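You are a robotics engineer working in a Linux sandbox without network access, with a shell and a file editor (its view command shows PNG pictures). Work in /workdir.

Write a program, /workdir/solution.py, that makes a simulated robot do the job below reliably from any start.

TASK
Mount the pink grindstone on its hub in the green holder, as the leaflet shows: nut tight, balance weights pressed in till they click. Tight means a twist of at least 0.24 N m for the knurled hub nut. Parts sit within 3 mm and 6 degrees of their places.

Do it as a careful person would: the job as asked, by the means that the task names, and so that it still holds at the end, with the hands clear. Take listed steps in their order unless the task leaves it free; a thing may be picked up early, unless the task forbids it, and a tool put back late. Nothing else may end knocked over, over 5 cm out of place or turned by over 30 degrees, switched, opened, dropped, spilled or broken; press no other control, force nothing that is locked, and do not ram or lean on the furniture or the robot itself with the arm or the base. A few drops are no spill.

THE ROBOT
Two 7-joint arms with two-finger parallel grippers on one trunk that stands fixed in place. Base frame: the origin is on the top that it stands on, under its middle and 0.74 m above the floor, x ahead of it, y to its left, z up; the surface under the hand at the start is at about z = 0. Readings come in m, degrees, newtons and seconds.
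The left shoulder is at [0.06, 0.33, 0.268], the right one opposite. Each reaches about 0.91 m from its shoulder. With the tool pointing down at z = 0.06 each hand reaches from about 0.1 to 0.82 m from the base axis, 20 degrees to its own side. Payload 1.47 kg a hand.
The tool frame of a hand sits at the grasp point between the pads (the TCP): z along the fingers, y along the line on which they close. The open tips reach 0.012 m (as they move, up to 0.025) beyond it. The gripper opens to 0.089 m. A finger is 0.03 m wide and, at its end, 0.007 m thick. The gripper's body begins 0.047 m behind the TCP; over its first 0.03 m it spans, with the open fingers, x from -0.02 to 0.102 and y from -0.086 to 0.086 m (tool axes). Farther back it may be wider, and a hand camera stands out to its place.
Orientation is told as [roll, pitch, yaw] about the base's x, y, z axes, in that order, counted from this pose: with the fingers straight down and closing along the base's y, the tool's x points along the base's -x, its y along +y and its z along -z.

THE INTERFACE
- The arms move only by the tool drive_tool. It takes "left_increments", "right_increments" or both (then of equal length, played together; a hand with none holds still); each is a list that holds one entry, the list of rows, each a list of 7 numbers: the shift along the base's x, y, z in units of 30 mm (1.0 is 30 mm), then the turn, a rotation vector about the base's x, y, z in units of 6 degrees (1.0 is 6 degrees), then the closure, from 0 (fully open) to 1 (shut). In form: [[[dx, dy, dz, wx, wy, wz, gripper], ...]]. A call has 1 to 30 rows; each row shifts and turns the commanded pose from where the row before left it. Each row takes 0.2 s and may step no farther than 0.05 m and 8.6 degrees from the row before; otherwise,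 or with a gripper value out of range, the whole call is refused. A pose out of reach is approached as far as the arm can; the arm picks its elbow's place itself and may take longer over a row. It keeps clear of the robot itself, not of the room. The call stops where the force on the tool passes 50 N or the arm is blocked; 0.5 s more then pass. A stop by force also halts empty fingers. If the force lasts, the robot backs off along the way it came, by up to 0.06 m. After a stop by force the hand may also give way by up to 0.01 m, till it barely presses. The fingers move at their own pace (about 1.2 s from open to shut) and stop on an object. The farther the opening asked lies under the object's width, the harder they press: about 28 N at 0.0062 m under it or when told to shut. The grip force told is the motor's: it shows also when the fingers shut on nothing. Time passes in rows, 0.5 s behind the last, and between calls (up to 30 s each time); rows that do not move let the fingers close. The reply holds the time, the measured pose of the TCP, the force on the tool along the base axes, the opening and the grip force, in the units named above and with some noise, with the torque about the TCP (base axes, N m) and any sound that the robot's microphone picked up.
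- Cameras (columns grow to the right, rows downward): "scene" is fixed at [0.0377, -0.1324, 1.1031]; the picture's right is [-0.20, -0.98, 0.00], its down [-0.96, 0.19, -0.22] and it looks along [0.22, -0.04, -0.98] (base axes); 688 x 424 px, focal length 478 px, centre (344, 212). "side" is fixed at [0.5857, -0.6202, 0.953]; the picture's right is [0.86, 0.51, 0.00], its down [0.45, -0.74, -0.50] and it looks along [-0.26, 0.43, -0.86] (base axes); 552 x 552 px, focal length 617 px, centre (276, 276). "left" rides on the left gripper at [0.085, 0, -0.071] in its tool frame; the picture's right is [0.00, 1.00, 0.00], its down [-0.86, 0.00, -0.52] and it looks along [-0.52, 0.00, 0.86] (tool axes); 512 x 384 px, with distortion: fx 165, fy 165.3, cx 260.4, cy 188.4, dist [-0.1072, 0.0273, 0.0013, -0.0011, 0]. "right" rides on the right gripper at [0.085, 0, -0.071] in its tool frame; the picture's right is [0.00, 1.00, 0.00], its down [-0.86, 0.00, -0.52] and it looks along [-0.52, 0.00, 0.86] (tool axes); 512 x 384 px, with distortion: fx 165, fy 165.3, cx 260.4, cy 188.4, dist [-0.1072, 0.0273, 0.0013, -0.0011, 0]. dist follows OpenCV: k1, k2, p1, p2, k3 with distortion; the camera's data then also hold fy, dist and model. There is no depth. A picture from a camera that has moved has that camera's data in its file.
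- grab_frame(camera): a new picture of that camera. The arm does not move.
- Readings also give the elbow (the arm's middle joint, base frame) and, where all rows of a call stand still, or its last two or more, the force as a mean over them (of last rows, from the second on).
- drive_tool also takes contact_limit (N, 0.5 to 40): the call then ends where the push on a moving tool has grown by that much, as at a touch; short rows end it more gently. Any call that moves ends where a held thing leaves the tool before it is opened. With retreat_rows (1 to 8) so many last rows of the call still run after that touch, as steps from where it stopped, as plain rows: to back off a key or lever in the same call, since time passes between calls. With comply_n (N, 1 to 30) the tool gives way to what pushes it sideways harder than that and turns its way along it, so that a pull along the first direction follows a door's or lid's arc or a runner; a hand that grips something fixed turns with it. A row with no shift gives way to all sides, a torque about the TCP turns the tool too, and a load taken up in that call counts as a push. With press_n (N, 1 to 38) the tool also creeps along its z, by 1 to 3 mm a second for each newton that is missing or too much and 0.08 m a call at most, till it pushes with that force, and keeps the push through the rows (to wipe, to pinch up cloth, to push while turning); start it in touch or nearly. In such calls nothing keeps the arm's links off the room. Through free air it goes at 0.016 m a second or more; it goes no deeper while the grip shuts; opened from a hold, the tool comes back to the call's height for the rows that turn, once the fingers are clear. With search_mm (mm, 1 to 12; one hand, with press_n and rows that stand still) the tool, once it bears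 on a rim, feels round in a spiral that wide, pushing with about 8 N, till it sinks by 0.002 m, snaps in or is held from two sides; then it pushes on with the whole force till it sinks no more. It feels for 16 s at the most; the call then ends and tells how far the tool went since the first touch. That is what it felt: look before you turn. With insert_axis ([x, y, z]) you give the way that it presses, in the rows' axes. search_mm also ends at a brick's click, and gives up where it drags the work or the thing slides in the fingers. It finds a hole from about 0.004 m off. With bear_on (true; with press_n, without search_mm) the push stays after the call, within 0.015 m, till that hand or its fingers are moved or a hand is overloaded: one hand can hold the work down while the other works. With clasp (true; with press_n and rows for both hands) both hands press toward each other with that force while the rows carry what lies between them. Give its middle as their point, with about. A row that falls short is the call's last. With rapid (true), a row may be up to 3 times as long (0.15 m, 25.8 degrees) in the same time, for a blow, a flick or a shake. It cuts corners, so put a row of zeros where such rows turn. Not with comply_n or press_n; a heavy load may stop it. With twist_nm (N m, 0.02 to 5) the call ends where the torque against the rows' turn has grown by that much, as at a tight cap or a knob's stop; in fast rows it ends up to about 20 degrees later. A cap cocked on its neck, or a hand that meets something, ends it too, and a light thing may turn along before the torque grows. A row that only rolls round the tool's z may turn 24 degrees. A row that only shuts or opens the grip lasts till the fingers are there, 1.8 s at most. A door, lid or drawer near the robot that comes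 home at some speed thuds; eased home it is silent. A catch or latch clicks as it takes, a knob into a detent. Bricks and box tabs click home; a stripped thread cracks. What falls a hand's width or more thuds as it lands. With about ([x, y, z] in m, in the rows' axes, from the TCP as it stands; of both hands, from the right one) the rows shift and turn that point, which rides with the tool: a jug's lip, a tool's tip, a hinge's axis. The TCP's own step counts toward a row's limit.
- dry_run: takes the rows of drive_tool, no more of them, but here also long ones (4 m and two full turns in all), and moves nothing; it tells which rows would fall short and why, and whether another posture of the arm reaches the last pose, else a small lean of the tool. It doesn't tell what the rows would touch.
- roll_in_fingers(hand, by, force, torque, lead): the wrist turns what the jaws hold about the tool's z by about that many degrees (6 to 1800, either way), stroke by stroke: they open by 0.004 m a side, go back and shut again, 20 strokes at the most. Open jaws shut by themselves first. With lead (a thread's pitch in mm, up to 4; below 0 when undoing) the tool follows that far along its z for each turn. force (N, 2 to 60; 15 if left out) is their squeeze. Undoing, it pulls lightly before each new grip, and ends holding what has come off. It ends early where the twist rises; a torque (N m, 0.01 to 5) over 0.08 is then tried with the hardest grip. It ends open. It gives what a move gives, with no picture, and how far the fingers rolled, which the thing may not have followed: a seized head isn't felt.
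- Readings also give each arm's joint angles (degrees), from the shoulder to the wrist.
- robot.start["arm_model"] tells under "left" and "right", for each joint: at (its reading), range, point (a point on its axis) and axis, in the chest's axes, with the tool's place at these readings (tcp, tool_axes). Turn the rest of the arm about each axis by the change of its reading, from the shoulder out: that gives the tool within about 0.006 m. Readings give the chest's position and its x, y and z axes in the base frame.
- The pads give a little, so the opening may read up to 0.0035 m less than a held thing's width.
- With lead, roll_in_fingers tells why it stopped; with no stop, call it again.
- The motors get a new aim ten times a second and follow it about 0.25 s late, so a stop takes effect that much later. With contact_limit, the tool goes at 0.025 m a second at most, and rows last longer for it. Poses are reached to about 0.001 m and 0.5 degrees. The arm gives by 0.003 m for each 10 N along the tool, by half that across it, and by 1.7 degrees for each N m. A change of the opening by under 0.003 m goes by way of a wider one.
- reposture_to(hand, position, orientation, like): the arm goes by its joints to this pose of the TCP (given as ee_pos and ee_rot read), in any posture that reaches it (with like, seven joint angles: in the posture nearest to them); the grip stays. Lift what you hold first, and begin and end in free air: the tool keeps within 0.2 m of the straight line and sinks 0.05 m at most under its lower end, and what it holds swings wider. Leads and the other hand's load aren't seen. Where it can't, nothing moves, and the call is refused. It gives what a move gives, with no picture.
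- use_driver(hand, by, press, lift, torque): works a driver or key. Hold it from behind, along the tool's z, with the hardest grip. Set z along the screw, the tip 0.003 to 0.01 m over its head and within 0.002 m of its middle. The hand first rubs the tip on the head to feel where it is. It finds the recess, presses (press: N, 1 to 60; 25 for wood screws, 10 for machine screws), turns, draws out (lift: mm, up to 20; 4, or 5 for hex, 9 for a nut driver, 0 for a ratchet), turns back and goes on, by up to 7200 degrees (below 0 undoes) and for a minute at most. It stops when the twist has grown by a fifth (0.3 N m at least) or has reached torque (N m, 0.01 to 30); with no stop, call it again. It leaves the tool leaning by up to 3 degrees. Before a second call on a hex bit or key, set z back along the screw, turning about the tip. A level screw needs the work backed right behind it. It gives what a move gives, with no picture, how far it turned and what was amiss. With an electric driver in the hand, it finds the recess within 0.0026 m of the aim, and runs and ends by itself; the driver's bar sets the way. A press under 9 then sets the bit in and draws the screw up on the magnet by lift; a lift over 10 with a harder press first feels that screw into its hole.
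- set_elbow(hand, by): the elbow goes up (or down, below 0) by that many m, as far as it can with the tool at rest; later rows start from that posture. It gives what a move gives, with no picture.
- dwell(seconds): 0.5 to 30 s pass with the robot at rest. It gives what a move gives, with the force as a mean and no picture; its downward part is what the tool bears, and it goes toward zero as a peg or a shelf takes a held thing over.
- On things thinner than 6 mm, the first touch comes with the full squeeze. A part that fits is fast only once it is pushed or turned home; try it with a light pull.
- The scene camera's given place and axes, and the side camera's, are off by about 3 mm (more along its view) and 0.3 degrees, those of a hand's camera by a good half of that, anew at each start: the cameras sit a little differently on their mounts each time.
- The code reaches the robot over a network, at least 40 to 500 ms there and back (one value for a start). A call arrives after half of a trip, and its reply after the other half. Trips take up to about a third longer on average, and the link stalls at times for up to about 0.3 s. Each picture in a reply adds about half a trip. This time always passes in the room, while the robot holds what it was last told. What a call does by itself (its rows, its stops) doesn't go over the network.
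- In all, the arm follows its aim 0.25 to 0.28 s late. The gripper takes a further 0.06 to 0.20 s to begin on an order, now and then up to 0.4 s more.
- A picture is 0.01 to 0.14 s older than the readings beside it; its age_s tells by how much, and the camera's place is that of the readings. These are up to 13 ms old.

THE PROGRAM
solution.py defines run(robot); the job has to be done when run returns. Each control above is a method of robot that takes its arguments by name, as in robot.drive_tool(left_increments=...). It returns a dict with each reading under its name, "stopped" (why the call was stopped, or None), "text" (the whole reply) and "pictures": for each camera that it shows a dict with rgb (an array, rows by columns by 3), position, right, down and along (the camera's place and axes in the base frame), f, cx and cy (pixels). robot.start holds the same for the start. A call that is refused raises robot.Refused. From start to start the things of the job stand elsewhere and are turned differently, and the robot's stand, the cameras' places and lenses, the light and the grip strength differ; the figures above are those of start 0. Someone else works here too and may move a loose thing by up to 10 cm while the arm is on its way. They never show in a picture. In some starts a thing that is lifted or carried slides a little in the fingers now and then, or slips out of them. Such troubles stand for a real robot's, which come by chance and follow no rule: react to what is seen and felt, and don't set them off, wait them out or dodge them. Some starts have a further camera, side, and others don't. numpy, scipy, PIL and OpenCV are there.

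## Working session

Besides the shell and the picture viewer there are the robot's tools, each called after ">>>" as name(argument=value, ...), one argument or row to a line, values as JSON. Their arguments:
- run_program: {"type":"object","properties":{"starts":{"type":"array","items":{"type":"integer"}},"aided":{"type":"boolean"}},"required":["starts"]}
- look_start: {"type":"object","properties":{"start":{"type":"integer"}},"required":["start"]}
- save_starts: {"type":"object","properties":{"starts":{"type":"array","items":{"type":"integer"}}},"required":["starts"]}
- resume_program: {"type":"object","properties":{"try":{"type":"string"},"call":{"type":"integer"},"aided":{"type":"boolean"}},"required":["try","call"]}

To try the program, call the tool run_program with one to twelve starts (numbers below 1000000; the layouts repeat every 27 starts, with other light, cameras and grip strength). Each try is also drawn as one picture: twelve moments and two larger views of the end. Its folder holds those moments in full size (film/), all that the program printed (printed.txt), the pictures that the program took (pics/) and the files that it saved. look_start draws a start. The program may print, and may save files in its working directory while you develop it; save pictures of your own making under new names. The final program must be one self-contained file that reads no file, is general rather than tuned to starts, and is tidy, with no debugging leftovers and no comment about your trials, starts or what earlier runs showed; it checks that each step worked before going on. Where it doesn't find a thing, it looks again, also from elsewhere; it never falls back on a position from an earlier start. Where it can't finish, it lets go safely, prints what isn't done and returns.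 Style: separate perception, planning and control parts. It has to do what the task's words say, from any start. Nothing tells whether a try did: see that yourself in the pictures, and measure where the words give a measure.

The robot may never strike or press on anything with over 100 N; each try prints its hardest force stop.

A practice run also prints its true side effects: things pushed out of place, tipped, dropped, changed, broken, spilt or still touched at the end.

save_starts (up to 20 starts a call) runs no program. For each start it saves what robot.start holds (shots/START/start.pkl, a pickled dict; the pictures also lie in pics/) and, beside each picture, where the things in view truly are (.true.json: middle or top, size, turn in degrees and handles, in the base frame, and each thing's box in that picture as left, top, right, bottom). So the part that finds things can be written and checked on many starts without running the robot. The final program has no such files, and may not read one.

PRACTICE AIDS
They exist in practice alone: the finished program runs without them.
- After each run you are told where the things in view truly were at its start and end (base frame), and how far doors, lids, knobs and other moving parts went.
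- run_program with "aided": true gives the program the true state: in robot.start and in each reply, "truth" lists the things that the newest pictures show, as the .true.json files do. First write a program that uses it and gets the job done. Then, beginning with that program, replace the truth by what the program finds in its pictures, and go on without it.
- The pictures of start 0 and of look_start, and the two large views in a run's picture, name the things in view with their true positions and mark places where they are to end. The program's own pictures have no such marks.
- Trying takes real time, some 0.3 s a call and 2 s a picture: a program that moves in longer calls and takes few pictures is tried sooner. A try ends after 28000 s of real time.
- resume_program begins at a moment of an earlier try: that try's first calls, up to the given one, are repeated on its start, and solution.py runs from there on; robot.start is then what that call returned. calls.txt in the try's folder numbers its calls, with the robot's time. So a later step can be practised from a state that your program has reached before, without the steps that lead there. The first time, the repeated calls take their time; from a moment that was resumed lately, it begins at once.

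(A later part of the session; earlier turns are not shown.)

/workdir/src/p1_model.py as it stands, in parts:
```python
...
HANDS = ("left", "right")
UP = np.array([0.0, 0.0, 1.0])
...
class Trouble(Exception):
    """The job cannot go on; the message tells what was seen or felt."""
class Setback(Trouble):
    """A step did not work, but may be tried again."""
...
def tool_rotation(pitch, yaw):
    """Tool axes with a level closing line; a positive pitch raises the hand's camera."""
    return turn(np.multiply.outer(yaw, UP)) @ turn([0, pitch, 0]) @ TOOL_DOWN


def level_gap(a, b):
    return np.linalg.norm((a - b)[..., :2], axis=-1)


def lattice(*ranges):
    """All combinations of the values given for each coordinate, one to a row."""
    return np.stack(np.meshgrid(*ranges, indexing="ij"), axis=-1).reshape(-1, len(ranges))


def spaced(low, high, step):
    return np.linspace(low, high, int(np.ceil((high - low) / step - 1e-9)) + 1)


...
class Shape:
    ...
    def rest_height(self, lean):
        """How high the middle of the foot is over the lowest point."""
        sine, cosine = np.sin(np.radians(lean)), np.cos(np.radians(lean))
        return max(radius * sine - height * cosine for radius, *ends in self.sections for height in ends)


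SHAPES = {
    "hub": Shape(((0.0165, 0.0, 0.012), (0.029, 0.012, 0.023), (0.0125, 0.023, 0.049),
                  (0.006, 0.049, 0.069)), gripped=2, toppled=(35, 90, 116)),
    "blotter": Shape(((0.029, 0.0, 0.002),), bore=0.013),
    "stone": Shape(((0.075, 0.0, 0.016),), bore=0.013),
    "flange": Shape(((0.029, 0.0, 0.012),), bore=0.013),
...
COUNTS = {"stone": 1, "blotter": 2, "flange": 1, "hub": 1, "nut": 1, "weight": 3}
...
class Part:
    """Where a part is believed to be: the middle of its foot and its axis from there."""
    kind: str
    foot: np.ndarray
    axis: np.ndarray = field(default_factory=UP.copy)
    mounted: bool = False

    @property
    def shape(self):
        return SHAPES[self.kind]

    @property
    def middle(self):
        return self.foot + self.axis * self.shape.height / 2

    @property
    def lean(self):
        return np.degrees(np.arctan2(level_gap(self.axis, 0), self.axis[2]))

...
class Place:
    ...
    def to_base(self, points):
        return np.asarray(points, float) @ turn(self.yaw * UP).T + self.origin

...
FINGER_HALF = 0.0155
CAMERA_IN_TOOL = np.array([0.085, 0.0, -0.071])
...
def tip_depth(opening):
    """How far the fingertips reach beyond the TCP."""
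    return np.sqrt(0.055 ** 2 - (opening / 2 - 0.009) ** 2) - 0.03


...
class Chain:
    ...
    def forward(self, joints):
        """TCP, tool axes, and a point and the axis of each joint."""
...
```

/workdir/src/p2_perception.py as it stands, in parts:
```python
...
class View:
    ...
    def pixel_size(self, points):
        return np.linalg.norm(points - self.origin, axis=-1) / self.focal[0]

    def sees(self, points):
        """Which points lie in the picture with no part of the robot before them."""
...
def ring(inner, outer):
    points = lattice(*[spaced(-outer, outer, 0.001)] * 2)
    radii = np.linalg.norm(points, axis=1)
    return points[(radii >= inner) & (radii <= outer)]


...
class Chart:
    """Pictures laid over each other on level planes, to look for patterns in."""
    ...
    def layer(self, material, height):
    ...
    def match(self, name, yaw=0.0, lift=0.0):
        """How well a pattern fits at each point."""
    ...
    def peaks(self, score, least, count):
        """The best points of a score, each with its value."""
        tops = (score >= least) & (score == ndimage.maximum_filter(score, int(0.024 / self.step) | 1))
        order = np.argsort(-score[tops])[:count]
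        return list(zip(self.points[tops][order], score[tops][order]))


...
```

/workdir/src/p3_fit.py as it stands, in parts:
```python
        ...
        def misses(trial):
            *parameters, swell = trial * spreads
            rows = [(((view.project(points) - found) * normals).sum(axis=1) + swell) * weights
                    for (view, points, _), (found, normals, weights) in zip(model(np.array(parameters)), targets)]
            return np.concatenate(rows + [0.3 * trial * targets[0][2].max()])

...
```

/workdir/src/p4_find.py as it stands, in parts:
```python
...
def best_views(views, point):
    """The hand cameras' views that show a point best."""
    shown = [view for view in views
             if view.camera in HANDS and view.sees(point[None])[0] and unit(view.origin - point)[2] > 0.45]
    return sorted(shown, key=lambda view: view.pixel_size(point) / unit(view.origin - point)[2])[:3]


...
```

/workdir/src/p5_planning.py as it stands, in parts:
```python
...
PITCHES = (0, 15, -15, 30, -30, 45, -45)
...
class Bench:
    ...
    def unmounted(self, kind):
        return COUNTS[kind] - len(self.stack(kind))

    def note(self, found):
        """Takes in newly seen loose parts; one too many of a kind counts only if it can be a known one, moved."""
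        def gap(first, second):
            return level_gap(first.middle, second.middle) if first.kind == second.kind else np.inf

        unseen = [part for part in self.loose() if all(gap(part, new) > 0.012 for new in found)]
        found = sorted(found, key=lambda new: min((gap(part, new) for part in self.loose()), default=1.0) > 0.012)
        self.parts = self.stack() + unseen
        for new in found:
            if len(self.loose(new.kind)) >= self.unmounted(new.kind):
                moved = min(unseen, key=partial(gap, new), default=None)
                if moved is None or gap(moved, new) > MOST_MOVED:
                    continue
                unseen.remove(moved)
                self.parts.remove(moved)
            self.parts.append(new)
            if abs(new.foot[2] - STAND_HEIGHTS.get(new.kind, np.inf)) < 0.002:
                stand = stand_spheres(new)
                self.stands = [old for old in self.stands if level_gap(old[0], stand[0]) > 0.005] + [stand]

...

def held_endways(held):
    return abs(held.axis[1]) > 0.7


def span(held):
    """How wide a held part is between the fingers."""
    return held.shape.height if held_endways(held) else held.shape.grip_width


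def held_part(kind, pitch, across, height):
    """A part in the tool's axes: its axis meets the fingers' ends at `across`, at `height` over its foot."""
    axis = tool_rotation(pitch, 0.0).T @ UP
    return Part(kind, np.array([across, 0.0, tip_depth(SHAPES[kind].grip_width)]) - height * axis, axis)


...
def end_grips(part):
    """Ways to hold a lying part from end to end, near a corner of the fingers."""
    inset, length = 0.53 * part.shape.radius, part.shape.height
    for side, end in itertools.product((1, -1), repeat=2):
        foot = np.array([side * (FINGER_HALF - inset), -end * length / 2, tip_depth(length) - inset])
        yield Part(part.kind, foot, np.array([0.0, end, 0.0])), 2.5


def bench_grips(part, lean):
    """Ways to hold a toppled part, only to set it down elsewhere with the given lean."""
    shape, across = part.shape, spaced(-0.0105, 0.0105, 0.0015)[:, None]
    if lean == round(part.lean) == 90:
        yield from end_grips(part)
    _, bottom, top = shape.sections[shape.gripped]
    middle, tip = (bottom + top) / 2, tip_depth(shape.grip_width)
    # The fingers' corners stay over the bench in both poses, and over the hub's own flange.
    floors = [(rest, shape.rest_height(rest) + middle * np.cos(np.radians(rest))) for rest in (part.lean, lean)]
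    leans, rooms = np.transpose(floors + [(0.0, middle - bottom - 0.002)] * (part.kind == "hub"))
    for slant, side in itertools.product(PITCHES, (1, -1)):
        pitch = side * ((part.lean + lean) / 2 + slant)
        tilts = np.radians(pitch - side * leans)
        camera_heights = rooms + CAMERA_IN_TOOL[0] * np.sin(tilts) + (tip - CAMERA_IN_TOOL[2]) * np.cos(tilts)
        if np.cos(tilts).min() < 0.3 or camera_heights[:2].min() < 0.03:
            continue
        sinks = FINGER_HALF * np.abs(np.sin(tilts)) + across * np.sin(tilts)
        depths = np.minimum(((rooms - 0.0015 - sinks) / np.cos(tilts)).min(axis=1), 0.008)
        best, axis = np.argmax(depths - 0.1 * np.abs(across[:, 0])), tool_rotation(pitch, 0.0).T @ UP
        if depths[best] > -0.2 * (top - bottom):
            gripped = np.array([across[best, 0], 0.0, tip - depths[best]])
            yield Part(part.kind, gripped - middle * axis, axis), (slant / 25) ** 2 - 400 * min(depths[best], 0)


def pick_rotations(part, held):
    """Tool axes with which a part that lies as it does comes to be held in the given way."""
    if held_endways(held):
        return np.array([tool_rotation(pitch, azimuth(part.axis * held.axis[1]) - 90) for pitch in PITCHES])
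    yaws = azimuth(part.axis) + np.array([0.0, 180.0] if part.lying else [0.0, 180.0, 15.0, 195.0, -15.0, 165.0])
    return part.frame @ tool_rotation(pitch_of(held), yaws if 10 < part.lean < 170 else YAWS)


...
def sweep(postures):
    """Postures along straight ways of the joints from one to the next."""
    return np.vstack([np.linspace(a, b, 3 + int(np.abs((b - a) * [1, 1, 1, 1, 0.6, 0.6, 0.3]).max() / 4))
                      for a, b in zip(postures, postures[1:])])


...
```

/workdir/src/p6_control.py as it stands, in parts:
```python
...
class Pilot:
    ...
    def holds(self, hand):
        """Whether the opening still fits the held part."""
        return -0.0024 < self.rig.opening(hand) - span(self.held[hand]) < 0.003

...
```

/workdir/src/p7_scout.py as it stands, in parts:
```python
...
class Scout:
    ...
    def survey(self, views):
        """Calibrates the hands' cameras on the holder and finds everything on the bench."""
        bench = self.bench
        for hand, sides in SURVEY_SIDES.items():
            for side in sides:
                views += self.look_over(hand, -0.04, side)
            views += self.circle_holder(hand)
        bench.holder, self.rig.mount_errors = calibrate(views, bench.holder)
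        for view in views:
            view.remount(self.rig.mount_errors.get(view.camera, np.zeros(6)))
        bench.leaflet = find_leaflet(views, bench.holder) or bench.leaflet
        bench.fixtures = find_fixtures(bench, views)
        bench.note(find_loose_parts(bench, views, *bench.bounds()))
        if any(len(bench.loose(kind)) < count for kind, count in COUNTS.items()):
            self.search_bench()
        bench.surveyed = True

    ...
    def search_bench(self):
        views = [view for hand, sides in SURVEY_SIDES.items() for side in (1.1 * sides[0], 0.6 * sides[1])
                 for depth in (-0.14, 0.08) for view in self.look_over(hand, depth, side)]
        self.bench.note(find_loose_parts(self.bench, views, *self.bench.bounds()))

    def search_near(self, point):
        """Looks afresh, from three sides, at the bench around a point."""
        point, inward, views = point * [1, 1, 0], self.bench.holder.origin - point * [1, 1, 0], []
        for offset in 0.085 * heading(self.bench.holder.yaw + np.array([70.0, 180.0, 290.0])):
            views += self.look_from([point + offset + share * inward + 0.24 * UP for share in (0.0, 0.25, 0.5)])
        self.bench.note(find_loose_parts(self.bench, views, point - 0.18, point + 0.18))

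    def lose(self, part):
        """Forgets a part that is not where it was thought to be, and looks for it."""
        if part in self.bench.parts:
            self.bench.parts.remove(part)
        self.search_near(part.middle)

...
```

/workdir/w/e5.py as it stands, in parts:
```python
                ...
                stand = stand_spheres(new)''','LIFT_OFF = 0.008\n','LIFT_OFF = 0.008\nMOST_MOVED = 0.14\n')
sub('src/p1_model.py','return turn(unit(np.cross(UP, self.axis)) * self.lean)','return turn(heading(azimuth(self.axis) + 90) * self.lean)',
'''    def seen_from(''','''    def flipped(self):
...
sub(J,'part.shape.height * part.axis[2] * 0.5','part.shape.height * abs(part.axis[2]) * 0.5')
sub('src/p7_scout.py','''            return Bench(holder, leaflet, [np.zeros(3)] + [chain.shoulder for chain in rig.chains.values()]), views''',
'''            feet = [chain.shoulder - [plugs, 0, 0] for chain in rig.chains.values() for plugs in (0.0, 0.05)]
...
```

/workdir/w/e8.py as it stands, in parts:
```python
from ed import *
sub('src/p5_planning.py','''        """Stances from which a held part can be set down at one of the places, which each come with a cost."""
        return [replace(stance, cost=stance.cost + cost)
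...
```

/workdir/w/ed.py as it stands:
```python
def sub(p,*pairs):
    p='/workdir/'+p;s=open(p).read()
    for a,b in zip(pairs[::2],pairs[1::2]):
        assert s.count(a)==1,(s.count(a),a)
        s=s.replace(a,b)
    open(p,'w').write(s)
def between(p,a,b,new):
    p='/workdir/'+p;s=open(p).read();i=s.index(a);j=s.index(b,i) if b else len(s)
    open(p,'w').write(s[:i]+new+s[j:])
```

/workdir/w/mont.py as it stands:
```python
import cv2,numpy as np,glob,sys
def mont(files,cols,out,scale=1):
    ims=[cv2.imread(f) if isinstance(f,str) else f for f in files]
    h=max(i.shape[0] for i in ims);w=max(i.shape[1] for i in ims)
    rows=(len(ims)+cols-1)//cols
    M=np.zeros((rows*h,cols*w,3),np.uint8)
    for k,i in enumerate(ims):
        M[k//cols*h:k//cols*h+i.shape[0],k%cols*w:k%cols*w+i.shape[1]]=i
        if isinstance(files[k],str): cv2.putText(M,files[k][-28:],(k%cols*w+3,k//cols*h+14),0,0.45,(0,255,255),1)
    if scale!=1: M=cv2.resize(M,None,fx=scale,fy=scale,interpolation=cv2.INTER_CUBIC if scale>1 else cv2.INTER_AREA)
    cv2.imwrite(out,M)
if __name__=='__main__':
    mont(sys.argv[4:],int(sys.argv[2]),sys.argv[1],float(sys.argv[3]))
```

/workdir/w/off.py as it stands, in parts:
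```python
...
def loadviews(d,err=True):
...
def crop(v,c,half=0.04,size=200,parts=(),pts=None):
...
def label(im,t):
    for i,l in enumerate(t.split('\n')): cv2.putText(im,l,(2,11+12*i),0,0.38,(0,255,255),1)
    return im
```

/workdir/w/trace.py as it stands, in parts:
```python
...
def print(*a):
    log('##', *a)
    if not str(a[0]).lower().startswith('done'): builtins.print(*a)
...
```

```bash
cd /workdir; cat src/p6_control.py; grep -n "span(" src/*.py | wc -l
```

```text
# ======================================================================================
# Control: the robot's moves and readings
# ======================================================================================

ROW_SECONDS, ROW_SHIFT, ROW_TURN, MOST_ROWS = 0.2, 0.03, 6.0, 30
LOST_TOUCH = "the held thing left the tool"


def eased(count):
    """Shares of a way, row by row, that start and end gently and then rest for a row."""
    share = np.append(np.arange(1, count + 1) / count, 1.0)
    return share * share * (3 - 2 * share)


class Rig:
    """The robot with its latest readings."""

    def __init__(self, robot):
        self.robot, self.state = robot, robot.start
        self.chains = {hand: Chain(robot.start, hand) for hand in HANDS}
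        self.asked_opening = {hand: self.opening(hand) for hand in HANDS}
        self.mounts = {hand: self.mount(hand, robot.start["pictures"][hand]) for hand in HANDS}
        self.mount_errors, self.bench_colours = {}, {}
        self.sounds = []

    def position(self, hand):
        return np.array(self.state[hand + "_ee_pos"])

    def rotation(self, hand):
        return Rotation.from_euler("xyz", self.state[hand + "_ee_rot"], degrees=True).as_matrix() @ TOOL_DOWN

    def pose(self, hand):
        return self.position(hand), self.rotation(hand)

    def opening(self, hand):
        return float(np.clip(self.state[hand + "_gripper_width"], 0, FULL_OPENING))

    def force(self, hand):
        return np.array(self.state[hand + "_contact_force"])

    def moment(self, hand):
        return np.array(self.state[hand + "_moment"])

    def joints(self):
        return {hand: np.array(self.state[hand + "_joint angles"]) for hand in HANDS}

    def stance(self, hand):
        return Stance(hand, *self.pose(hand), self.joints()[hand])

    def call(self, control, **arguments):
        """Calls a control, keeps its readings and sounds, and gives its reply."""
        reply = getattr(self.robot, control)(**arguments)
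        self.state = {**self.state, **reply}
        self.sounds += [line for line in reply["text"].splitlines() if line.startswith("heard")]
        return reply

    def mount(self, hand, picture):
        """The place and the axes of a hand's camera in the tool's axes."""
        position, rotation = self.pose(hand)
        return np.array([picture["position"] - position] + [picture[axis] for axis in CAMERA_AXES]) @ rotation

    def view(self, camera, picture):
        if camera in HANDS:
            position, rotation = self.pose(camera)
            offset, *axes = self.mounts[camera] @ rotation.T
            picture = {**picture, **dict(zip(CAMERA_AXES, axes)), "position": position + offset}
        links = np.vstack([MAST] + [np.vstack([self.chains[hand].column, self.chains[hand].links(joints)[0]])
                                    for hand, joints in self.joints().items()])
        hands = [(*self.pose(hand), hand_boxes(self.opening(hand), self.opening(hand))) for hand in HANDS]
        view = View(camera, picture, links, hands, self.bench_colours.get(camera))
        self.bench_colours[camera] = view.bench_colour
        view.remount(self.mount_errors.get(camera, np.zeros(6)))
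        return view

    def look(self, *cameras):
        """New views, taken with the arms at rest."""
        self.rest()
        return [self.view(camera, self.call("grab_frame", camera=camera)["pictures"][camera]) for camera in cameras]

    def rest(self, seconds=0.5):
        self.call("dwell", seconds=seconds)

    def rows(self, hand, positions, rotations):
        """The rows that take a hand from where it is through the given poses."""
        positions = np.vstack([self.position(hand), positions])
        rotations = np.concatenate([self.rotation(hand)[None], rotations])
        turns = Rotation.from_matrix(rotations[1:] @ rotations[:-1].transpose(0, 2, 1)).as_rotvec(degrees=True)
        closure = np.full(len(turns), 1 - self.asked_opening[hand] / FULL_OPENING)
        return np.column_stack([np.diff(positions, axis=0) / ROW_SHIFT, turns / ROW_TURN, closure]).tolist()

    def follow(self, paths, **options):
        """Takes each hand along its path of poses; gives the reason if that was stopped."""
        rows = {hand: self.rows(hand, *path) for hand, path in paths.items()}
        for first in range(0, len(next(iter(rows.values()))), MOST_ROWS):
            batch = {hand + "_increments": [rows[hand][first:first + MOST_ROWS]] for hand in rows}
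            stopped = self.call("drive_tool", **batch, **options)["stopped"]
            if stopped:
                return stopped
        return None

    def line(self, hand, position, rotation, shares):
        start, axes = self.pose(hand)
        twist = np.zeros(3) if rotation is None else Rotation.from_matrix(rotation @ axes.T).as_rotvec(degrees=True)
        return start + np.outer(shares, position - start), turn(np.outer(shares, twist)) @ axes

    def move(self, hand, position, rotation=None, speed=0.1, **options):
        """A straight move that starts and ends gently."""
        angle = 0.0 if rotation is None else Rotation.from_matrix(rotation @ self.rotation(hand).T).magnitude()
        count = max(np.linalg.norm(position - self.position(hand)) / (speed * ROW_SECONDS), np.degrees(angle) / 4.5)
        return self.follow({hand: self.line(hand, position, rotation, eased(int(count) + 2))}, **options)

    def align(self, hand, position, rotation, speed=0.1, **options):
        """A move, and further ones that take out what the arm has lagged behind."""
        for _ in range(3):
            stopped = self.move(hand, position, rotation, speed, **options)
            if stopped or np.linalg.norm((position - self.position(hand)) * [1, 1, 0.6]) < 0.0008:
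                break
        return stopped

    def shift(self, hand, way, **options):
        return self.move(hand, self.position(hand) + way, **options)

    def move_both(self, ways, speed, **options):
        """Shifts both hands together, each by its own way."""
        shares = eased(int(max(map(np.linalg.norm, ways.values())) / (speed * ROW_SECONDS)) + 2)
        return self.follow({hand: self.line(hand, self.position(hand) + ways[hand], None, np.append(shares, 1.0))
                            for hand in HANDS}, **options)

    def carrying(self, centre, way, twist, speed):
        """The paths on which both hands move as one body that shifts by a way and turns about a centre."""
        shares = eased(int(max(np.linalg.norm(way) / (speed * ROW_SECONDS), np.linalg.norm(twist) / 2.5)) + 2)
        turns, centres = turn(np.outer(shares, twist)), centre + np.outer(shares, way)
        return {hand: (centres + turns @ (self.position(hand) - centre), turns @ self.rotation(hand)) for hand in HANDS}

    def feel(self, hands, way, force, speed=0.008):
        """Moves hands at an even pace till a touch; gives the reason if that was stopped."""
        count = int(np.linalg.norm(way) / (speed * ROW_SECONDS)) + 1
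        shares = np.arange(1, count + 1) / count
        paths = {hand: self.line(hand, self.position(hand) + way, None, shares) for hand in hands}
        return self.follow(paths, contact_limit=force)

    def stand(self, hand, count, **options):
        """Rows that do not move."""
        return self.follow({hand: self.line(hand, self.position(hand), None, np.ones(count))}, **options)

    def set_opening(self, hand, opening):
        opening = float(np.clip(opening, 0, FULL_OPENING))
        if abs(opening - self.asked_opening[hand]) > 1e-4:
            self.asked_opening[hand] = opening
            self.stand(hand, 1)

    def screw(self, hand, torque):
        """Rolls a nut down its thread till something stops it; tells whether that was the torque."""
        for _ in range(5):
            stopped = self.call("roll_in_fingers", hand=hand, by=1800, force=20, torque=torque,
                                lead=THREAD_LEAD_MM)["stopped"]
            if stopped:
                break
        self.asked_opening[hand] = self.opening(hand)
        return "rose to the torque" in (stopped or "")

    def heard_click(self):
        """Whether a catch has snapped in, and not popped out again, since the sounds were cleared."""
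        catches = [sound for sound in self.sounds if "snap" in sound or "pop" in sound]
        return bool(catches) and catches[-1].rfind("snap") > catches[-1].rfind("pop")

    def reaches(self, poses):
        """Whether the robot itself finds straight moves of the hands to their poses within its reach."""
        rows = {hand + "_increments": [self.rows(hand, *self.line(hand, *pose, np.linspace(0.1, 1, 10)))]
                for hand, pose in poses.items()}
        return "every row is in reach" in self.robot.dry_run(**rows)["text"]

    def reposture(self, stance):
        """Goes to a stance by the joints; tells whether the robot took that on."""
        hand = stance.hand
        angles = Rotation.from_matrix(stance.rotation @ TOOL_DOWN).as_euler("xyz", degrees=True)
        try:
            self.call("reposture_to", hand=hand, position=stance.position.tolist(),
                      orientation=angles.tolist(), like=stance.joints.tolist())
        except self.robot.Refused:
            return False
        return True

    def feel_way(self, stance):
        """Takes the tool slowly along the way that the joints would make to a stance, till any touch."""
        joints = self.joints()[stance.hand]
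        count = int(np.abs(stance.joints - joints).sum() / 2.5) + 2
        positions, rotations, _, _ = self.chains[stance.hand].forward(np.linspace(joints, stance.joints, count))
        positions += np.linspace(self.position(stance.hand) - positions[0], stance.position - positions[-1], count)
        self.follow({stance.hand: (positions, rotations)}, contact_limit=10)
        return True

    def is_at(self, stance):
        return (np.linalg.norm(self.position(stance.hand) - stance.position) < 0.005
                and alike(self.stance(stance.hand), stance))


class Pilot:
    """Takes the arms from stance to stance, and keeps track of what they hold."""

    def __init__(self, rig, planner):
        self.rig, self.planner = rig, planner
        self.held = dict.fromkeys(HANDS)

    def reach(self, goal, other_stays=False):
        """Goes to a stance; tells whether the hand got there."""
        hand, rig = goal.hand, self.rig
        for travel in (rig.reposture, rig.feel_way):
            idle = self.planner.arm_spheres(other(hand), rig.joints()[other(hand)])
            routes = self.planner.routes(rig.stance(hand), goal, rig.opening(hand), self.held[hand],
                                         idle if other_stays else idle[:0])
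            for route in itertools.islice(routes, 6):
                swept = self.planner.arm_spheres(hand, sweep([stance.joints for stance in [rig.stance(hand)] + route]))
                if (other_stays or self.make_way(other(hand), swept)) and travel(route[0]):
                    for before, stance in zip(route, route[1:]):
                        self.check_hold(hand)
                        if not (rig.is_at(before) and travel(stance)):
                            break
                    self.check_hold(hand)
                    if rig.is_at(goal):
                        return True
                    break
        return False

    def reach_any(self, stances, other_stays=False):
        """Goes to the cheapest of the stances that can be reached; gives it, or None."""
        ranked = by_cost(stances, self.rig.joints())
        return next((stance for stance in ranked[:5] if self.reach(stance, other_stays)), None)

    def holds(self, hand):
        """Whether the opening still fits the held part."""
        return -0.0024 < self.rig.opening(hand) - span(self.held[hand]) < 0.003

    def check_hold(self, hand):
        if self.held[hand] and not self.holds(hand):
            raise Setback(f"the {self.held[hand].kind} slipped out of the {hand} hand")

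    def make_way(self, hand, needed):
        """Moves an idle arm aside if it is near the space that the other one needs; tells whether that is free."""
        def room(stance):
            return min(sphere_gaps(self.planner.arm_spheres(hand, stance.joints), needed).min(), 0.12)

        needed = np.vstack([needed, needed - [0, 0, 0.1, 0]])
        present = room(self.rig.stance(hand))
        if present < 0.05:
            self.reach_any([replace(rest, cost=rest.cost - 30 * room(rest)) for rest in self.planner.rests(hand)
                            if room(rest) > max(present + 0.01, -0.02)], other_stays=True)
        return room(self.rig.stance(hand)) > -0.025
8
```

```bash
cd /workdir; sed -n '/^class View/,$p' src/p2_perception.py | sed -n 1,215p
```

```text
class View:
    """A picture with its camera, and with the robot's links and the parts that may hide things in it.

    Colours are divided by that of the bench, which takes out the light and the camera's cast.
    """
    CONTRASTS = np.array([[0.33, 0.33, 0.33], [2.0, -2.0, 0.0], [1.0, 1.0, -2.0]]).T

    def __init__(self, camera, picture, links, hands, bench_colour=None):
        self.camera, self.links, self.hands = camera, links, hands
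        self.screens = []
        left, _, right = np.linalg.svd([picture[axis] for axis in CAMERA_AXES])
        self.given_axes, self.given_origin = left @ right, np.array(picture["position"], float)
        self.axes, self.origin = self.given_axes, self.given_origin
        self.focal = np.array([picture["f"], picture.get("fy", picture["f"])])
        self.centre = np.array([picture["cx"], picture["cy"]]) - 0.5
        self.distortion = picture.get("dist", np.zeros(5))
        self.colour = cv2.GaussianBlur(np.asarray(picture["rgb"], np.float32), (0, 0), 0.6)
        self.bench_colour = self.measure_bench() if bench_colour is None else bench_colour
        self.colour /= self.bench_colour

    def measure_bench(self):
        bench = lattice(spaced(0.1, 0.5, 0.02), spaced(-0.45, 0.25, 0.02), [0.0])
        bench = bench[self.sees(bench)]
        colours = self.sample(self.project(bench)) if len(bench) > 50 else self.colour.reshape(-1, 3)
        levels = colours.sum(axis=1, keepdims=True) + 1
        return np.median(colours / levels, axis=0) * np.median(levels)

    def remount(self, error):
        """Allows for a camera that sits shifted and turned on its mount (camera's axes)."""
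        self.origin = self.given_origin + error[:3] @ self.given_axes
        self.axes = turn(error[3:]).T @ self.given_axes

    def project(self, points):
        local = (points - self.origin) @ self.axes.T
        x, y = np.moveaxis(np.clip(local[..., :2] / np.maximum(local[..., 2:], 1e-6), -4, 4), -1, 0)
        k1, k2, p1, p2, k3 = self.distortion
        r2 = x * x + y * y
        radial = 1 + r2 * (k1 + r2 * (k2 + r2 * k3))
        bent = np.stack([x * radial + 2 * p1 * x * y + p2 * (r2 + 2 * x * x),
                         y * radial + 2 * p2 * x * y + p1 * (r2 + 2 * y * y)], axis=-1)
        return bent * self.focal + self.centre

    def sample(self, pixels):
        table = pixels.reshape(-1, pixels.shape[-2], 2).astype(np.float32)
        colours = cv2.remap(self.colour, table, None, cv2.INTER_LINEAR, borderMode=cv2.BORDER_REPLICATE)
        return colours.reshape(pixels.shape[:-1] + (3,))

    def contrast(self, pixels, directions):
        """The change of colour over one pixel along each direction."""
        change = self.sample(pixels + 0.75 * directions) - self.sample(pixels - 0.75 * directions)
        return np.linalg.norm(change @ self.CONTRASTS, axis=-1) / 1.5

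    def pixel_size(self, points):
        return np.linalg.norm(points - self.origin, axis=-1) / self.focal[0]

    def sees(self, points):
        """Which points lie in the picture with no part of the robot before them."""
        pixels = self.project(points)
        seen = np.all((pixels > 2) & (pixels < np.array(self.colour.shape[1::-1]) - 3), axis=1)
        rays = points - self.origin
        centres = self.links[:, :3] - self.origin
        along = unit(rays) @ centres.T
        nearest = np.clip(along, 0, np.linalg.norm(rays, axis=1, keepdims=True))
        gaps = (centres ** 2).sum(axis=1) - 2 * nearest * along + nearest ** 2
        seen &= np.all(gaps > self.links[:, 3] ** 2, axis=1)
        for position, rotation, boxes in self.hands:
            corners = boxes - (self.origin - position) @ rotation
            corners = corners[np.any(corners[:, 0] * corners[:, 1] > 0, axis=1)]
            local = (rays @ rotation + 1e-12)[:, None]
            first, second = corners[:, 0] / local, corners[:, 1] / local
            enter, leave = np.minimum(first, second).max(axis=2), np.maximum(first, second).min(axis=2)
            seen &= ~np.any((enter < leave) & (enter > 0) & (enter < 1), axis=1)
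        return seen


def ramp(values, zero, one):
    return np.clip((values - zero) / (one - zero), 0, 1)


MATERIALS = {
    "green": lambda light, red, yellow: ramp(red, -0.05, -0.14) * ramp(yellow, -0.25, -0.1),
    "pink": lambda light, red, yellow: ramp(red, 0.06, 0.16) * ramp(yellow - 0.6 * red, 0.04, -0.03),
    "blue": lambda light, red, yellow: ramp(yellow, -0.25, -0.45) * ramp(red, -0.08, -0.16),
    "brass": lambda light, red, yellow: ramp(yellow, 0.2, 0.42) * ramp(red, -0.1, -0.02),
    "wood": lambda light, red, yellow: ramp(red, 0.03, 0.07) * ramp(yellow - 0.6 * red, 0.0, 0.04),
    "grey": lambda light, red, yellow: ramp(yellow, -0.025, -0.09) * ramp(red, -0.2, -0.12),
    "dark": lambda light, red, yellow: ramp(light, -0.15, -0.7) * ramp(yellow, 0.02, -0.05),
    "black": lambda light, red, yellow: ramp(light, -0.7, -1.2),
}


def likeness(colours, material):
    """How much each colour looks like a material, from 0 to 1."""
    red, green, blue = np.moveaxis(np.log((colours + 0.1) / 1.1), -1, 0)
    return MATERIALS[material]((red + green + blue) / 3, red - green, (red + green) / 2 - blue)


def ring(inner, outer):
    points = lattice(*[spaced(-outer, outer, 0.001)] * 2)
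    radii = np.linalg.norm(points, axis=1)
    return points[(radii >= inner) & (radii <= outer)]


def oblong(half_x, half_y, band=1.0):
    """Points of a rectangle, or of a band along the inside of its edge."""
    points = lattice(spaced(-half_x, half_x, 0.002), spaced(-half_y, half_y, 0.002))
    return points[np.any(np.abs(points) >= [half_x - band, half_y - band], axis=1)]


def leaflet_pattern():
    pattern = [("grey", 0.0, oblong(0.01, 0.2) - [0.015, 0], -0.25)]
    across = spaced(-LEAFLET_WIDTH / 2 - 0.04, LEAFLET_WIDTH / 2 + 0.04, 0.002)
    inward = LEAFLET_WIDTH / 2 - np.abs(across)
    for up, share in ((0.012, 0.3), (0.08, 0.2), (0.17, 0.25), (0.26, 0.25)):
        points = leaflet_points(across, up)
        for chosen, weight in ((inward > 0, 0.5), ((inward > 0) & (inward < 0.04), 0.5), (inward < 0, -0.6)):
            pattern.append(("grey", points[0, 2], points[chosen, :2], share * weight))
    return pattern


# What each thing looks like from above: material, height, where, and how much that counts.
PATTERNS = {
    "holder": [("green", PLATE_TOP, oblong(0.054, 0.054, 0.014), 1.0),
               ("green", PLATE_TOP, oblong(0.07, 0.07, 0.014), -1.0)],
    "leaflet": leaflet_pattern(),
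    "crate": [("black", 0.1, oblong(0.1, 0.15), 0.5), ("black", 0.02, oblong(0.09, 0.14), 0.5),
              ("black", 0.0, oblong(0.13, 0.18, 0.025), -0.2)],
    "block": [("wood", 0.014, oblong(0.0625, 0.017), 1.0), ("pink", 0.046, oblong(0.0625, 0.017), 0.25),
              ("wood", 0.014, oblong(0.0765, 0.031, 0.01), -0.7)],
    "board": [("wood", 0.008, oblong(0.08, 0.03), 1.0), ("blue", 0.022, oblong(0.08, 0.03), 1.0),
              ("wood", 0.008, oblong(0.095, 0.045, 0.01), -0.7)],
    "stone": [("pink", 0.016, ring(0.055, 0.074), 1.0), ("pink", 0.016, ring(0.077, 0.095), -0.8)],
    "blotter": [("blue", 0.002, ring(0.014, 0.028), 1.0), ("blue", 0.002, ring(0.0, 0.011), -0.4),
                ("blue", 0.002, ring(0.031, 0.04), -0.8)],
    "flange": [("dark", 0.012, ring(0.014, 0.028), 1.0), ("dark", 0.012, ring(0.033, 0.042), -1.0),
               ("grey", 0.004, ring(0.0, 0.008), -0.3), ("grey", 0.012, ring(0.014, 0.028), 0.3)],
    "hub": [("grey", 0.023, ring(0.014, 0.028), 0.8), ("grey", 0.023, ring(0.0, 0.01), 0.2),
            ("grey", 0.023, ring(0.033, 0.042), -1.0)],
    "nut": [("grey", 0.019, ring(0.007, 0.0145), 1.0), ("grey", 0.019, ring(0.019, 0.028), -1.5)],
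    "lying nut": [("grey", 0.022, ring(0.0, 0.009), 0.8), ("grey", 0.022, ring(0.021, 0.03), -0.9)],
    "weight": [("brass", 0.021, ring(0.0, 0.005), 0.5), ("brass", 0.011, ring(0.0, 0.005), 0.5),
               ("brass", 0.015, ring(0.016, 0.022), -1.0)],
    "lying weight": [("brass", 0.007, ring(0.0, 0.007), 1.0), ("brass", 0.007, ring(0.016, 0.022), -1.0)],
}


class Chart:
    """Pictures laid over each other on level planes, to look for patterns in."""
    COARSE = 4

    def __init__(self, views, low, high, step):
        self.views, self.step = views, step
        cells = np.ceil((np.asarray(high) - low)[:2] / step / self.COARSE).astype(int)
        self.size = tuple(cells * self.COARSE)
        self.points = self.grid(low, self.size, step)
        self.coarse_points = self.grid(low, cells, step * self.COARSE)
        self.trusts, self.layers = {}, {}

    @staticmethod
    def grid(low, size, step):
        x, y = (low[i] + (np.arange(size[i]) + 0.5) * step for i in range(2))
        return lattice(x, y, [0.0]).reshape(*size, 3)

    def enlarge(self, coarse):
        return cv2.resize(coarse.astype(np.float32), self.size[::-1], interpolation=cv2.INTER_LINEAR)

    def trust(self, height):
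        """How much each picture counts at each point: most where it is fine and looks steeply down."""
        height = round(height / 0.05) * 0.05 + 0.01
        if height not in self.trusts:
            points = self.coarse_points.reshape(-1, 3) + height * UP
            trusts = [view.sees(points) * ramp(unit(view.origin - points)[:, 2], 0.15, 0.8)
                      / (1 + (view.pixel_size(points) / 0.002) ** 3) for view in self.views]
            self.trusts[height] = [self.enlarge(t.reshape(self.coarse_points.shape[:2])) for t in trusts]
        return self.trusts[height]

    def layer(self, material, height):
        if (material, height) not in self.layers:
            total, trusts = np.zeros(self.size, np.float32), self.trust(height)
            for view, trust in zip(self.views, trusts):
                pixels = self.enlarge(view.project(self.coarse_points + height * UP))
                total += trust * likeness(view.sample(pixels), material)
            self.layers[material, height] = total / np.maximum(sum(trusts), 0.05)
        return self.layers[material, height]

    def match(self, name, yaw=0.0, lift=0.0):
        """How well a pattern fits at each point."""
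        score = np.zeros(self.size, np.float32)
        for material, height, points, weight in PATTERNS[name]:
            cells = np.rint(points @ turn(yaw * UP)[:2, :2].T / self.step).astype(int)
            half = np.abs(cells).max()
            kernel = np.zeros((2 * half + 1,) * 2, np.float32)
            np.add.at(kernel, tuple((cells + half).T), weight / len(cells))
            score += cv2.filter2D(self.layer(material, height + lift), -1, kernel, borderType=cv2.BORDER_CONSTANT)
        return score

    def best_place(self, name, yaws, allowed=True):
        """The place where a pattern fits best, and how well."""
        best, best_score = None, -np.inf
        for yaw in yaws:
            score = np.where(allowed, self.match(name, yaw), -1)
            if score.max() > best_score:
                best, best_score = Place(self.points.reshape(-1, 3)[score.argmax()], float(yaw)), score.max()
        return best, best_score

    def peaks(self, score, least, count):
        """The best points of a score, each with its value."""
        tops = (score >= least) & (score == ndimage.maximum_filter(score, int(0.024 / self.step) | 1))
        order = np.argsort(-score[tops])[:count]
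        return list(zip(self.points[tops][order], score[tops][order]))


def find_holder(views):
    chart = Chart(views, (0.0, -0.6), (0.75, 0.5), 0.003)
    place, score = chart.best_place("holder", np.arange(0, 90, 5))
```

```bash
cd /workdir/w; cat > c24.py <<'EOF'
from off import *
# groups of search views with a toppled hub
G=[]
for d in sorted(glob.glob('/workdir/runs/02[13]_*')):
    V,E=loadviews(d);grp=[]
    for v in V+[None]:
        if v is not None and 'search_' in v.tag and (not grp or (v.tag==grp[-1].tag and not ('near' in v.tag and len(grp)==3))): grp.append(v);continue
        if grp:
            T=[t for g in grp for t in g.truth or [] if t['name']=='wheel hub' and t['tilt']>20]
            if T: G.append((d[-11:],grp,T[-1]))
        grp=[v] if v is not None and 'search_' in v.tag else []
pickle.dump([(d,[v.rec|{'err':None} for v in g],t) for d,g,t in G],open('/tmp/x.pkl','wb')) if 0 else 0
ims=[];seen={}
for d,g,t in G:
    seen[d]=seen.get(d,0)+1
    if seen[d]>2: continue
    c=np.array(t['centre']);ch=Chart(g,c-0.1,c+0.1,0.002);bv=best_views(g,c)
    print(d,[v.id for v in g],c,t['tilt'],len(bv),[((p-c)[:2]*1000).round().tolist()+[round(float(s),2)] for p,s in ch.peaks(ch.match('hub'),0.1,2)])
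    v=(bv or sorted(g,key=lambda v:v.pixel_size(c)+1-v.sees(c[None])[0]))[0]
    ims.append(label(crop(v,c,0.06,150),d))
    for m,h in (('grey',0.03),('dark',0.03)):
        ims.append(cv2.resize(np.dstack([np.clip(ch.layer(m,h)*255,0,255).astype(np.uint8)]*3),(150,150)))
n=9;ims+=[ims[0]*0]*(-len(ims)%n)
cv2.imwrite('/tmp/a.png',np.vstack([np.hstack(ims[i:i+n]) for i in range(0,len(ims),n)]))
EOF
OMP_NUM_THREADS=1 python3 c24.py
```

```text
021_start61 [18, 19, 20] [0.392 0.071 0.02 ] 117 3 [[-11.0, 1.0, 0.3]]
023_start55 [18, 19, 20] [0.238 0.452 0.02 ] 117 1 [[11.0, 43.0, 0.52]]
023_start55 [21, 22, 23, 24, 25, 26, 27, 28] [0.238 0.452 0.02 ] 117 3 [[25.0, 39.0, 0.35], [-5.0, 1.0, 0.25]]
023_start62 [18, 19, 20] [0.249 0.406 0.02 ] 117 2 [[-3.0, 1.0, 0.29]]
023_start62 [21, 22, 23] [0.249 0.406 0.02 ] 117 2 [[-3.0, 7.0, 0.35], [37.0, 21.0, 0.13]]
```

View /tmp/a.png

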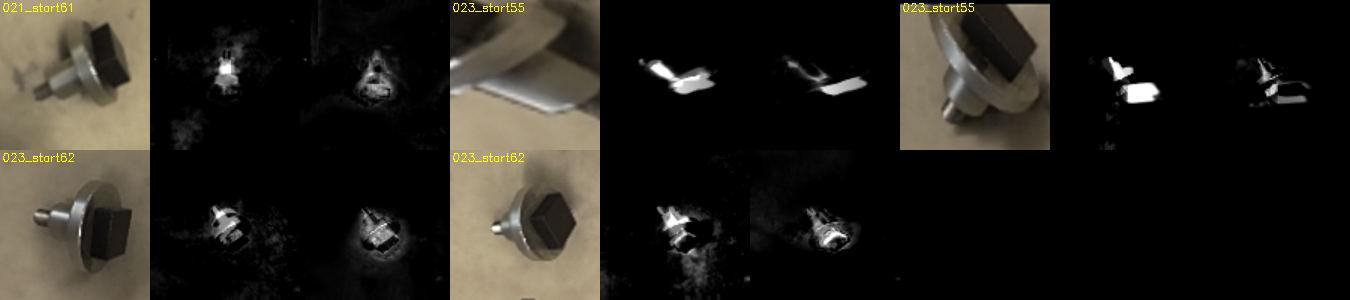

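```bash
cd /workdir/w; cat > e9.py <<'EOF'
from ed import *
import re
sub('src/p1_model.py','''    """Where a part is believed to be: the middle of its foot and its axis from there."""
''','''    """Where a part is believed to be: the middle of its foot and its axis from there.

    `span` is its width between the fingers that hold it.
    """
''','''    mounted: bool = False
''','''    mounted: bool = False
    span: float = 0.0
''')
sub('src/p2_perception.py','''    "nut": [("grey", 0.019, ring(0.007''','''    "lying hub": [("grey", 0.028, ring(0.0, 0.016), 0.6), ("grey", 0.028, ring(0.042, 0.052), -0.8),
                  ("black", 0.028, ring(0.012, 0.036), 0.8), ("black", 0.028, ring(0.048, 0.058), -0.9)],
    "nut": [("grey", 0.019, ring(0.007''')
sub('src/p5_planning.py','''def held_endways(held):
    return abs(held.axis[1]) > 0.7


def span(held):
    """How wide a held part is between the fingers."""
    return held.shape.height if held_endways(held) else held.shape.grip_width


''','','''    axis = tool_rotation(pitch, 0.0).T @ UP
    return Part(kind, np.array([across, 0.0, tip_depth(SHAPES[kind].grip_width)]) - height * axis, axis)
''','''    axis, width = tool_rotation(pitch, 0.0).T @ UP, SHAPES[kind].grip_width
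    return Part(kind, np.array([across, 0.0, tip_depth(width)]) - height * axis, axis, span=width)
''','''np.array([0.0, end, 0.0])), 2.5''','''np.array([0.0, end, 0.0]), span=length), 2.5''',
'''    if held_endways(held):''','''    if abs(held.axis[1]) > 0.7:''',
'''    def note(self, found):''','''    def misses(self, kind):
        return len(self.loose(kind)) < self.unmounted(kind)

    def note(self, found):''','''if len(self.loose(new.kind)) >= self.unmounted(new.kind):''','''if not self.misses(new.kind):''')
between('src/p5_planning.py','def bench_grips(','def pick_rotations(','''def section_grips(part, section, lean):
    """Ways to hold a toppled part across one of its sections, such that it can be set down with the given lean."""
    shape, across = part.shape, spaced(-0.0105, 0.0105, 0.0015)[:, None]
    radius, bottom, top = section
    middle, tip = (bottom + top) / 2, tip_depth(2 * radius)
    # The fingers' corners stay over the bench in both poses, and over a wider section beneath.
    floors = [(rest, shape.rest_height(rest) + middle * np.cos(np.radians(rest))) for rest in (part.lean, lean)]
    leans, rooms = np.transpose(floors + [(0.0, middle - bottom - 0.002)] * (radius < shape.radius))
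    for slant, side in itertools.product(PITCHES, (1, -1)):
        pitch = side * ((part.lean + lean) / 2 + slant)
        tilts = np.radians(pitch - side * leans)
        camera_heights = rooms + CAMERA_IN_TOOL[0] * np.sin(tilts) + (tip - CAMERA_IN_TOOL[2]) * np.cos(tilts)
        if np.cos(tilts).min() < 0.3 or camera_heights[:2].min() < 0.03:
            continue
        sinks = FINGER_HALF * np.abs(np.sin(tilts)) + across * np.sin(tilts)
        depths = np.minimum(((rooms - 0.0015 - sinks) / np.cos(tilts)).min(axis=1), 0.008)
        best, axis = np.argmax(depths - 0.1 * np.abs(across[:, 0])), tool_rotation(pitch, 0.0).T @ UP
        if depths[best] > -0.2 * (top - bottom):
            foot = np.array([across[best, 0], 0.0, tip - depths[best]]) - middle * axis
            yield Part(part.kind, foot, axis, span=2 * radius), (slant / 25) ** 2 - 400 * min(depths[best], 0)


def bench_grips(part, lean):
    """Ways to hold a toppled part, only to set it down elsewhere with the given lean."""
    if lean == round(part.lean) == 90:
        yield from end_grips(part)
    for section in sorted({part.shape.sections[part.shape.gripped], max(part.shape.sections)}):
        yield from section_grips(part, section, lean)


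''')
for f in ('p5_planning','p6_control','p8_job'):
    p=f'/workdir/src/{f}.py';s=open(p).read()
    s=re.sub(r'\bspan\((held|self\.held\[hand\]|self\.pilot\.held\[hand\])\)',r'\1.span',s);open(p,'w').write(s)
sub('src/p6_control.py','''        self.held = dict.fromkeys(HANDS)
''','''        self.held = dict.fromkeys(HANDS)
        self.last_felt, self.trail = rig.joints(), []
''','''        if self.held[hand] and not self.holds(hand):
            raise Setback(f"the {self.held[hand].kind} slipped out of the {hand} hand")
''','''        """If the held part is gone, keeps the tool's way back to where it was last felt as its trail."""
        joints = self.rig.joints()[hand]
        if self.held[hand] and not self.holds(hand):
            self.trail = list(self.rig.chains[hand].forward(sweep([joints, self.last_felt[hand]]))[0])
            raise Setback(f"the {self.held[hand].kind} slipped out of the {hand} hand")
        self.last_felt[hand] = joints
''')
sub('src/p7_scout.py','''        if any(len(bench.loose(kind)) < count for kind, count in COUNTS.items()):''','''        if any(map(bench.misses, COUNTS)):''')
between('src/p7_scout.py','    def lose(self','    @staticmethod','''    def search_for(self, kind, points):
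        """Searches round one point after another, till no part of a kind is missing."""
        while points and self.bench.misses(kind):
            self.search_near(points[0])
            points = [point for point in points if level_gap(point, points[0]) > 0.13]

    def lose(self, part):
        """Forgets a part that is not where it was thought to be; looks there, and on the way on which it slipped."""
        if part in self.bench.parts:
            self.bench.parts.remove(part)
        trail, self.pilot.trail = self.pilot.trail, []
        self.search_for(part.kind, [part.middle] + trail[::-1])

    def loose(self, kind):
        """The loose parts of a kind; at least one."""
        bench = self.bench
        if not bench.loose(kind):
            self.search_bench()
        if not bench.loose(kind):
            spots = lattice([-0.22, 0.0, 0.22], spaced(-0.44, 0.48, 0.23), [0.0])
            self.search_for(kind, list(bench.holder.to_base(sorted(spots, key=np.linalg.norm))))
        if not bench.loose(kind):
            raise Trouble(f"no loose {kind} is to be seen in a pose from which it can be mounted")
        return bench.loose(kind)

''')
EOF
cat ed.py; python3 e9.py; grep -n "span" ../src/*.py | cut -c1-170; grep -n "def pick_rot" -A3 ../src/p5_planning.py; grep -n "staticmethod" -B3 -A2 ../src/p7_scout.py; sed -i "s/ch.match('hub')/ch.match('lying hub')/" c24.py; OMP_NUM_THREADS=1 python3 c24.py; grep -n "Part(\|replace(" ../src/p3_fit.py
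```

```text
def sub(p,*pairs):
    p='/workdir/'+p;s=open(p).read()
    for a,b in zip(pairs[::2],pairs[1::2]):
        assert s.count(a)==1,(s.count(a),a)
        s=s.replace(a,b)
    open(p,'w').write(s)
def between(p,a,b,new):
    p='/workdir/'+p;s=open(p).read();i=s.index(a);j=s.index(b,i) if b else len(s)
    open(p,'w').write(s[:i]+new+s[j:])
../src/p1_model.py:141:    `span` is its width between the fingers that hold it.
../src/p1_model.py:147:    span: float = 0.0
../src/p1_model.py:276:        spans = ((1, 3, [0.08] * 5), (3, 5, [0.08, 0.075, 0.065, 0.06, 0.06, 0.07]), (5, 6, [0.07, 0.05]))
../src/p1_model.py:278:        for first, last, radii in spans:
../src/p5_planning.py:194:    return Part(kind, np.array([across, 0.0, tip_depth(width)]) - height * axis, axis, span=width)
../src/p5_planning.py:222:        yield Part(part.kind, foot, np.array([0.0, end, 0.0]), span=length), 2.5
../src/p5_planning.py:244:            yield Part(part.kind, foot, axis, span=2 * radius), (slant / 25) ** 2 - 400 * min(depths[best], 0)
../src/p5_planning.py:341:        rotations, width = tool_rotation(pitch_of(held), yaws), held.span
../src/p5_planning.py:346:        rotations, width = pick_rotations(part, held), held.span
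../src/p6_control.py:235:        return -0.0024 < self.rig.opening(hand) - self.held[hand].span < 0.003
../src/p8_job.py:69:            self.rig.set_opening(stance.hand, held.span + JAW_ROOM)
../src/p8_job.py:98:        self.rig.set_opening(hand, held.span - 0.003 if part.kind == "blotter" else 0.0)
../src/p8_job.py:103:            self.rig.set_opening(hand, held.span + JAW_ROOM)
../src/p8_job.py:149:        rig.set_opening(hand, self.pilot.held[hand].span + (0.008 if part.kind == "weight" else JAW_ROOM))
255:def pick_rotations(part, held):
256-    """Tool axes with which a part that lies as it does comes to be held in the given way."""
257-    if abs(held.axis[1]) > 0.7:
258-        return np.array([tool_rotation(pitch, azimuth(part.axis * held.axis[1]) - 90) for pitch in PITCHES])
115-            raise Trouble(f"no loose {kind} is to be seen in a pose from which it can be mounted")
116-        return bench.loose(kind)
117-
118:    @staticmethod
119-    def confirm(part, views):
120-        """Makes a part's place more exact; false if the views show that it is not there."""
021_start61 [18, 19, 20] [0.392 0.071 0.02 ] 117 3 [[-1.0, 1.0, 0.5]]
023_start55 [18, 19, 20] [0.238 0.452 0.02 ] 117 1 [[11.0, 21.0, 0.39], [-1.0, -13.0, 0.35]]
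023_start55 [21, 22, 23, 24, 25, 26, 27, 28] [0.238 0.452 0.02 ] 117 3 [[25.0, 33.0, 0.48], [-3.0, -3.0, 0.34]]
023_start62 [18, 19, 20] [0.249 0.406 0.02 ] 117 2 [[-3.0, -1.0, 0.48]]
023_start62 [21, 22, 23] [0.249 0.406 0.02 ] 117 2 [[-1.0, 1.0, 0.52], [45.0, 23.0, 0.23]]
```

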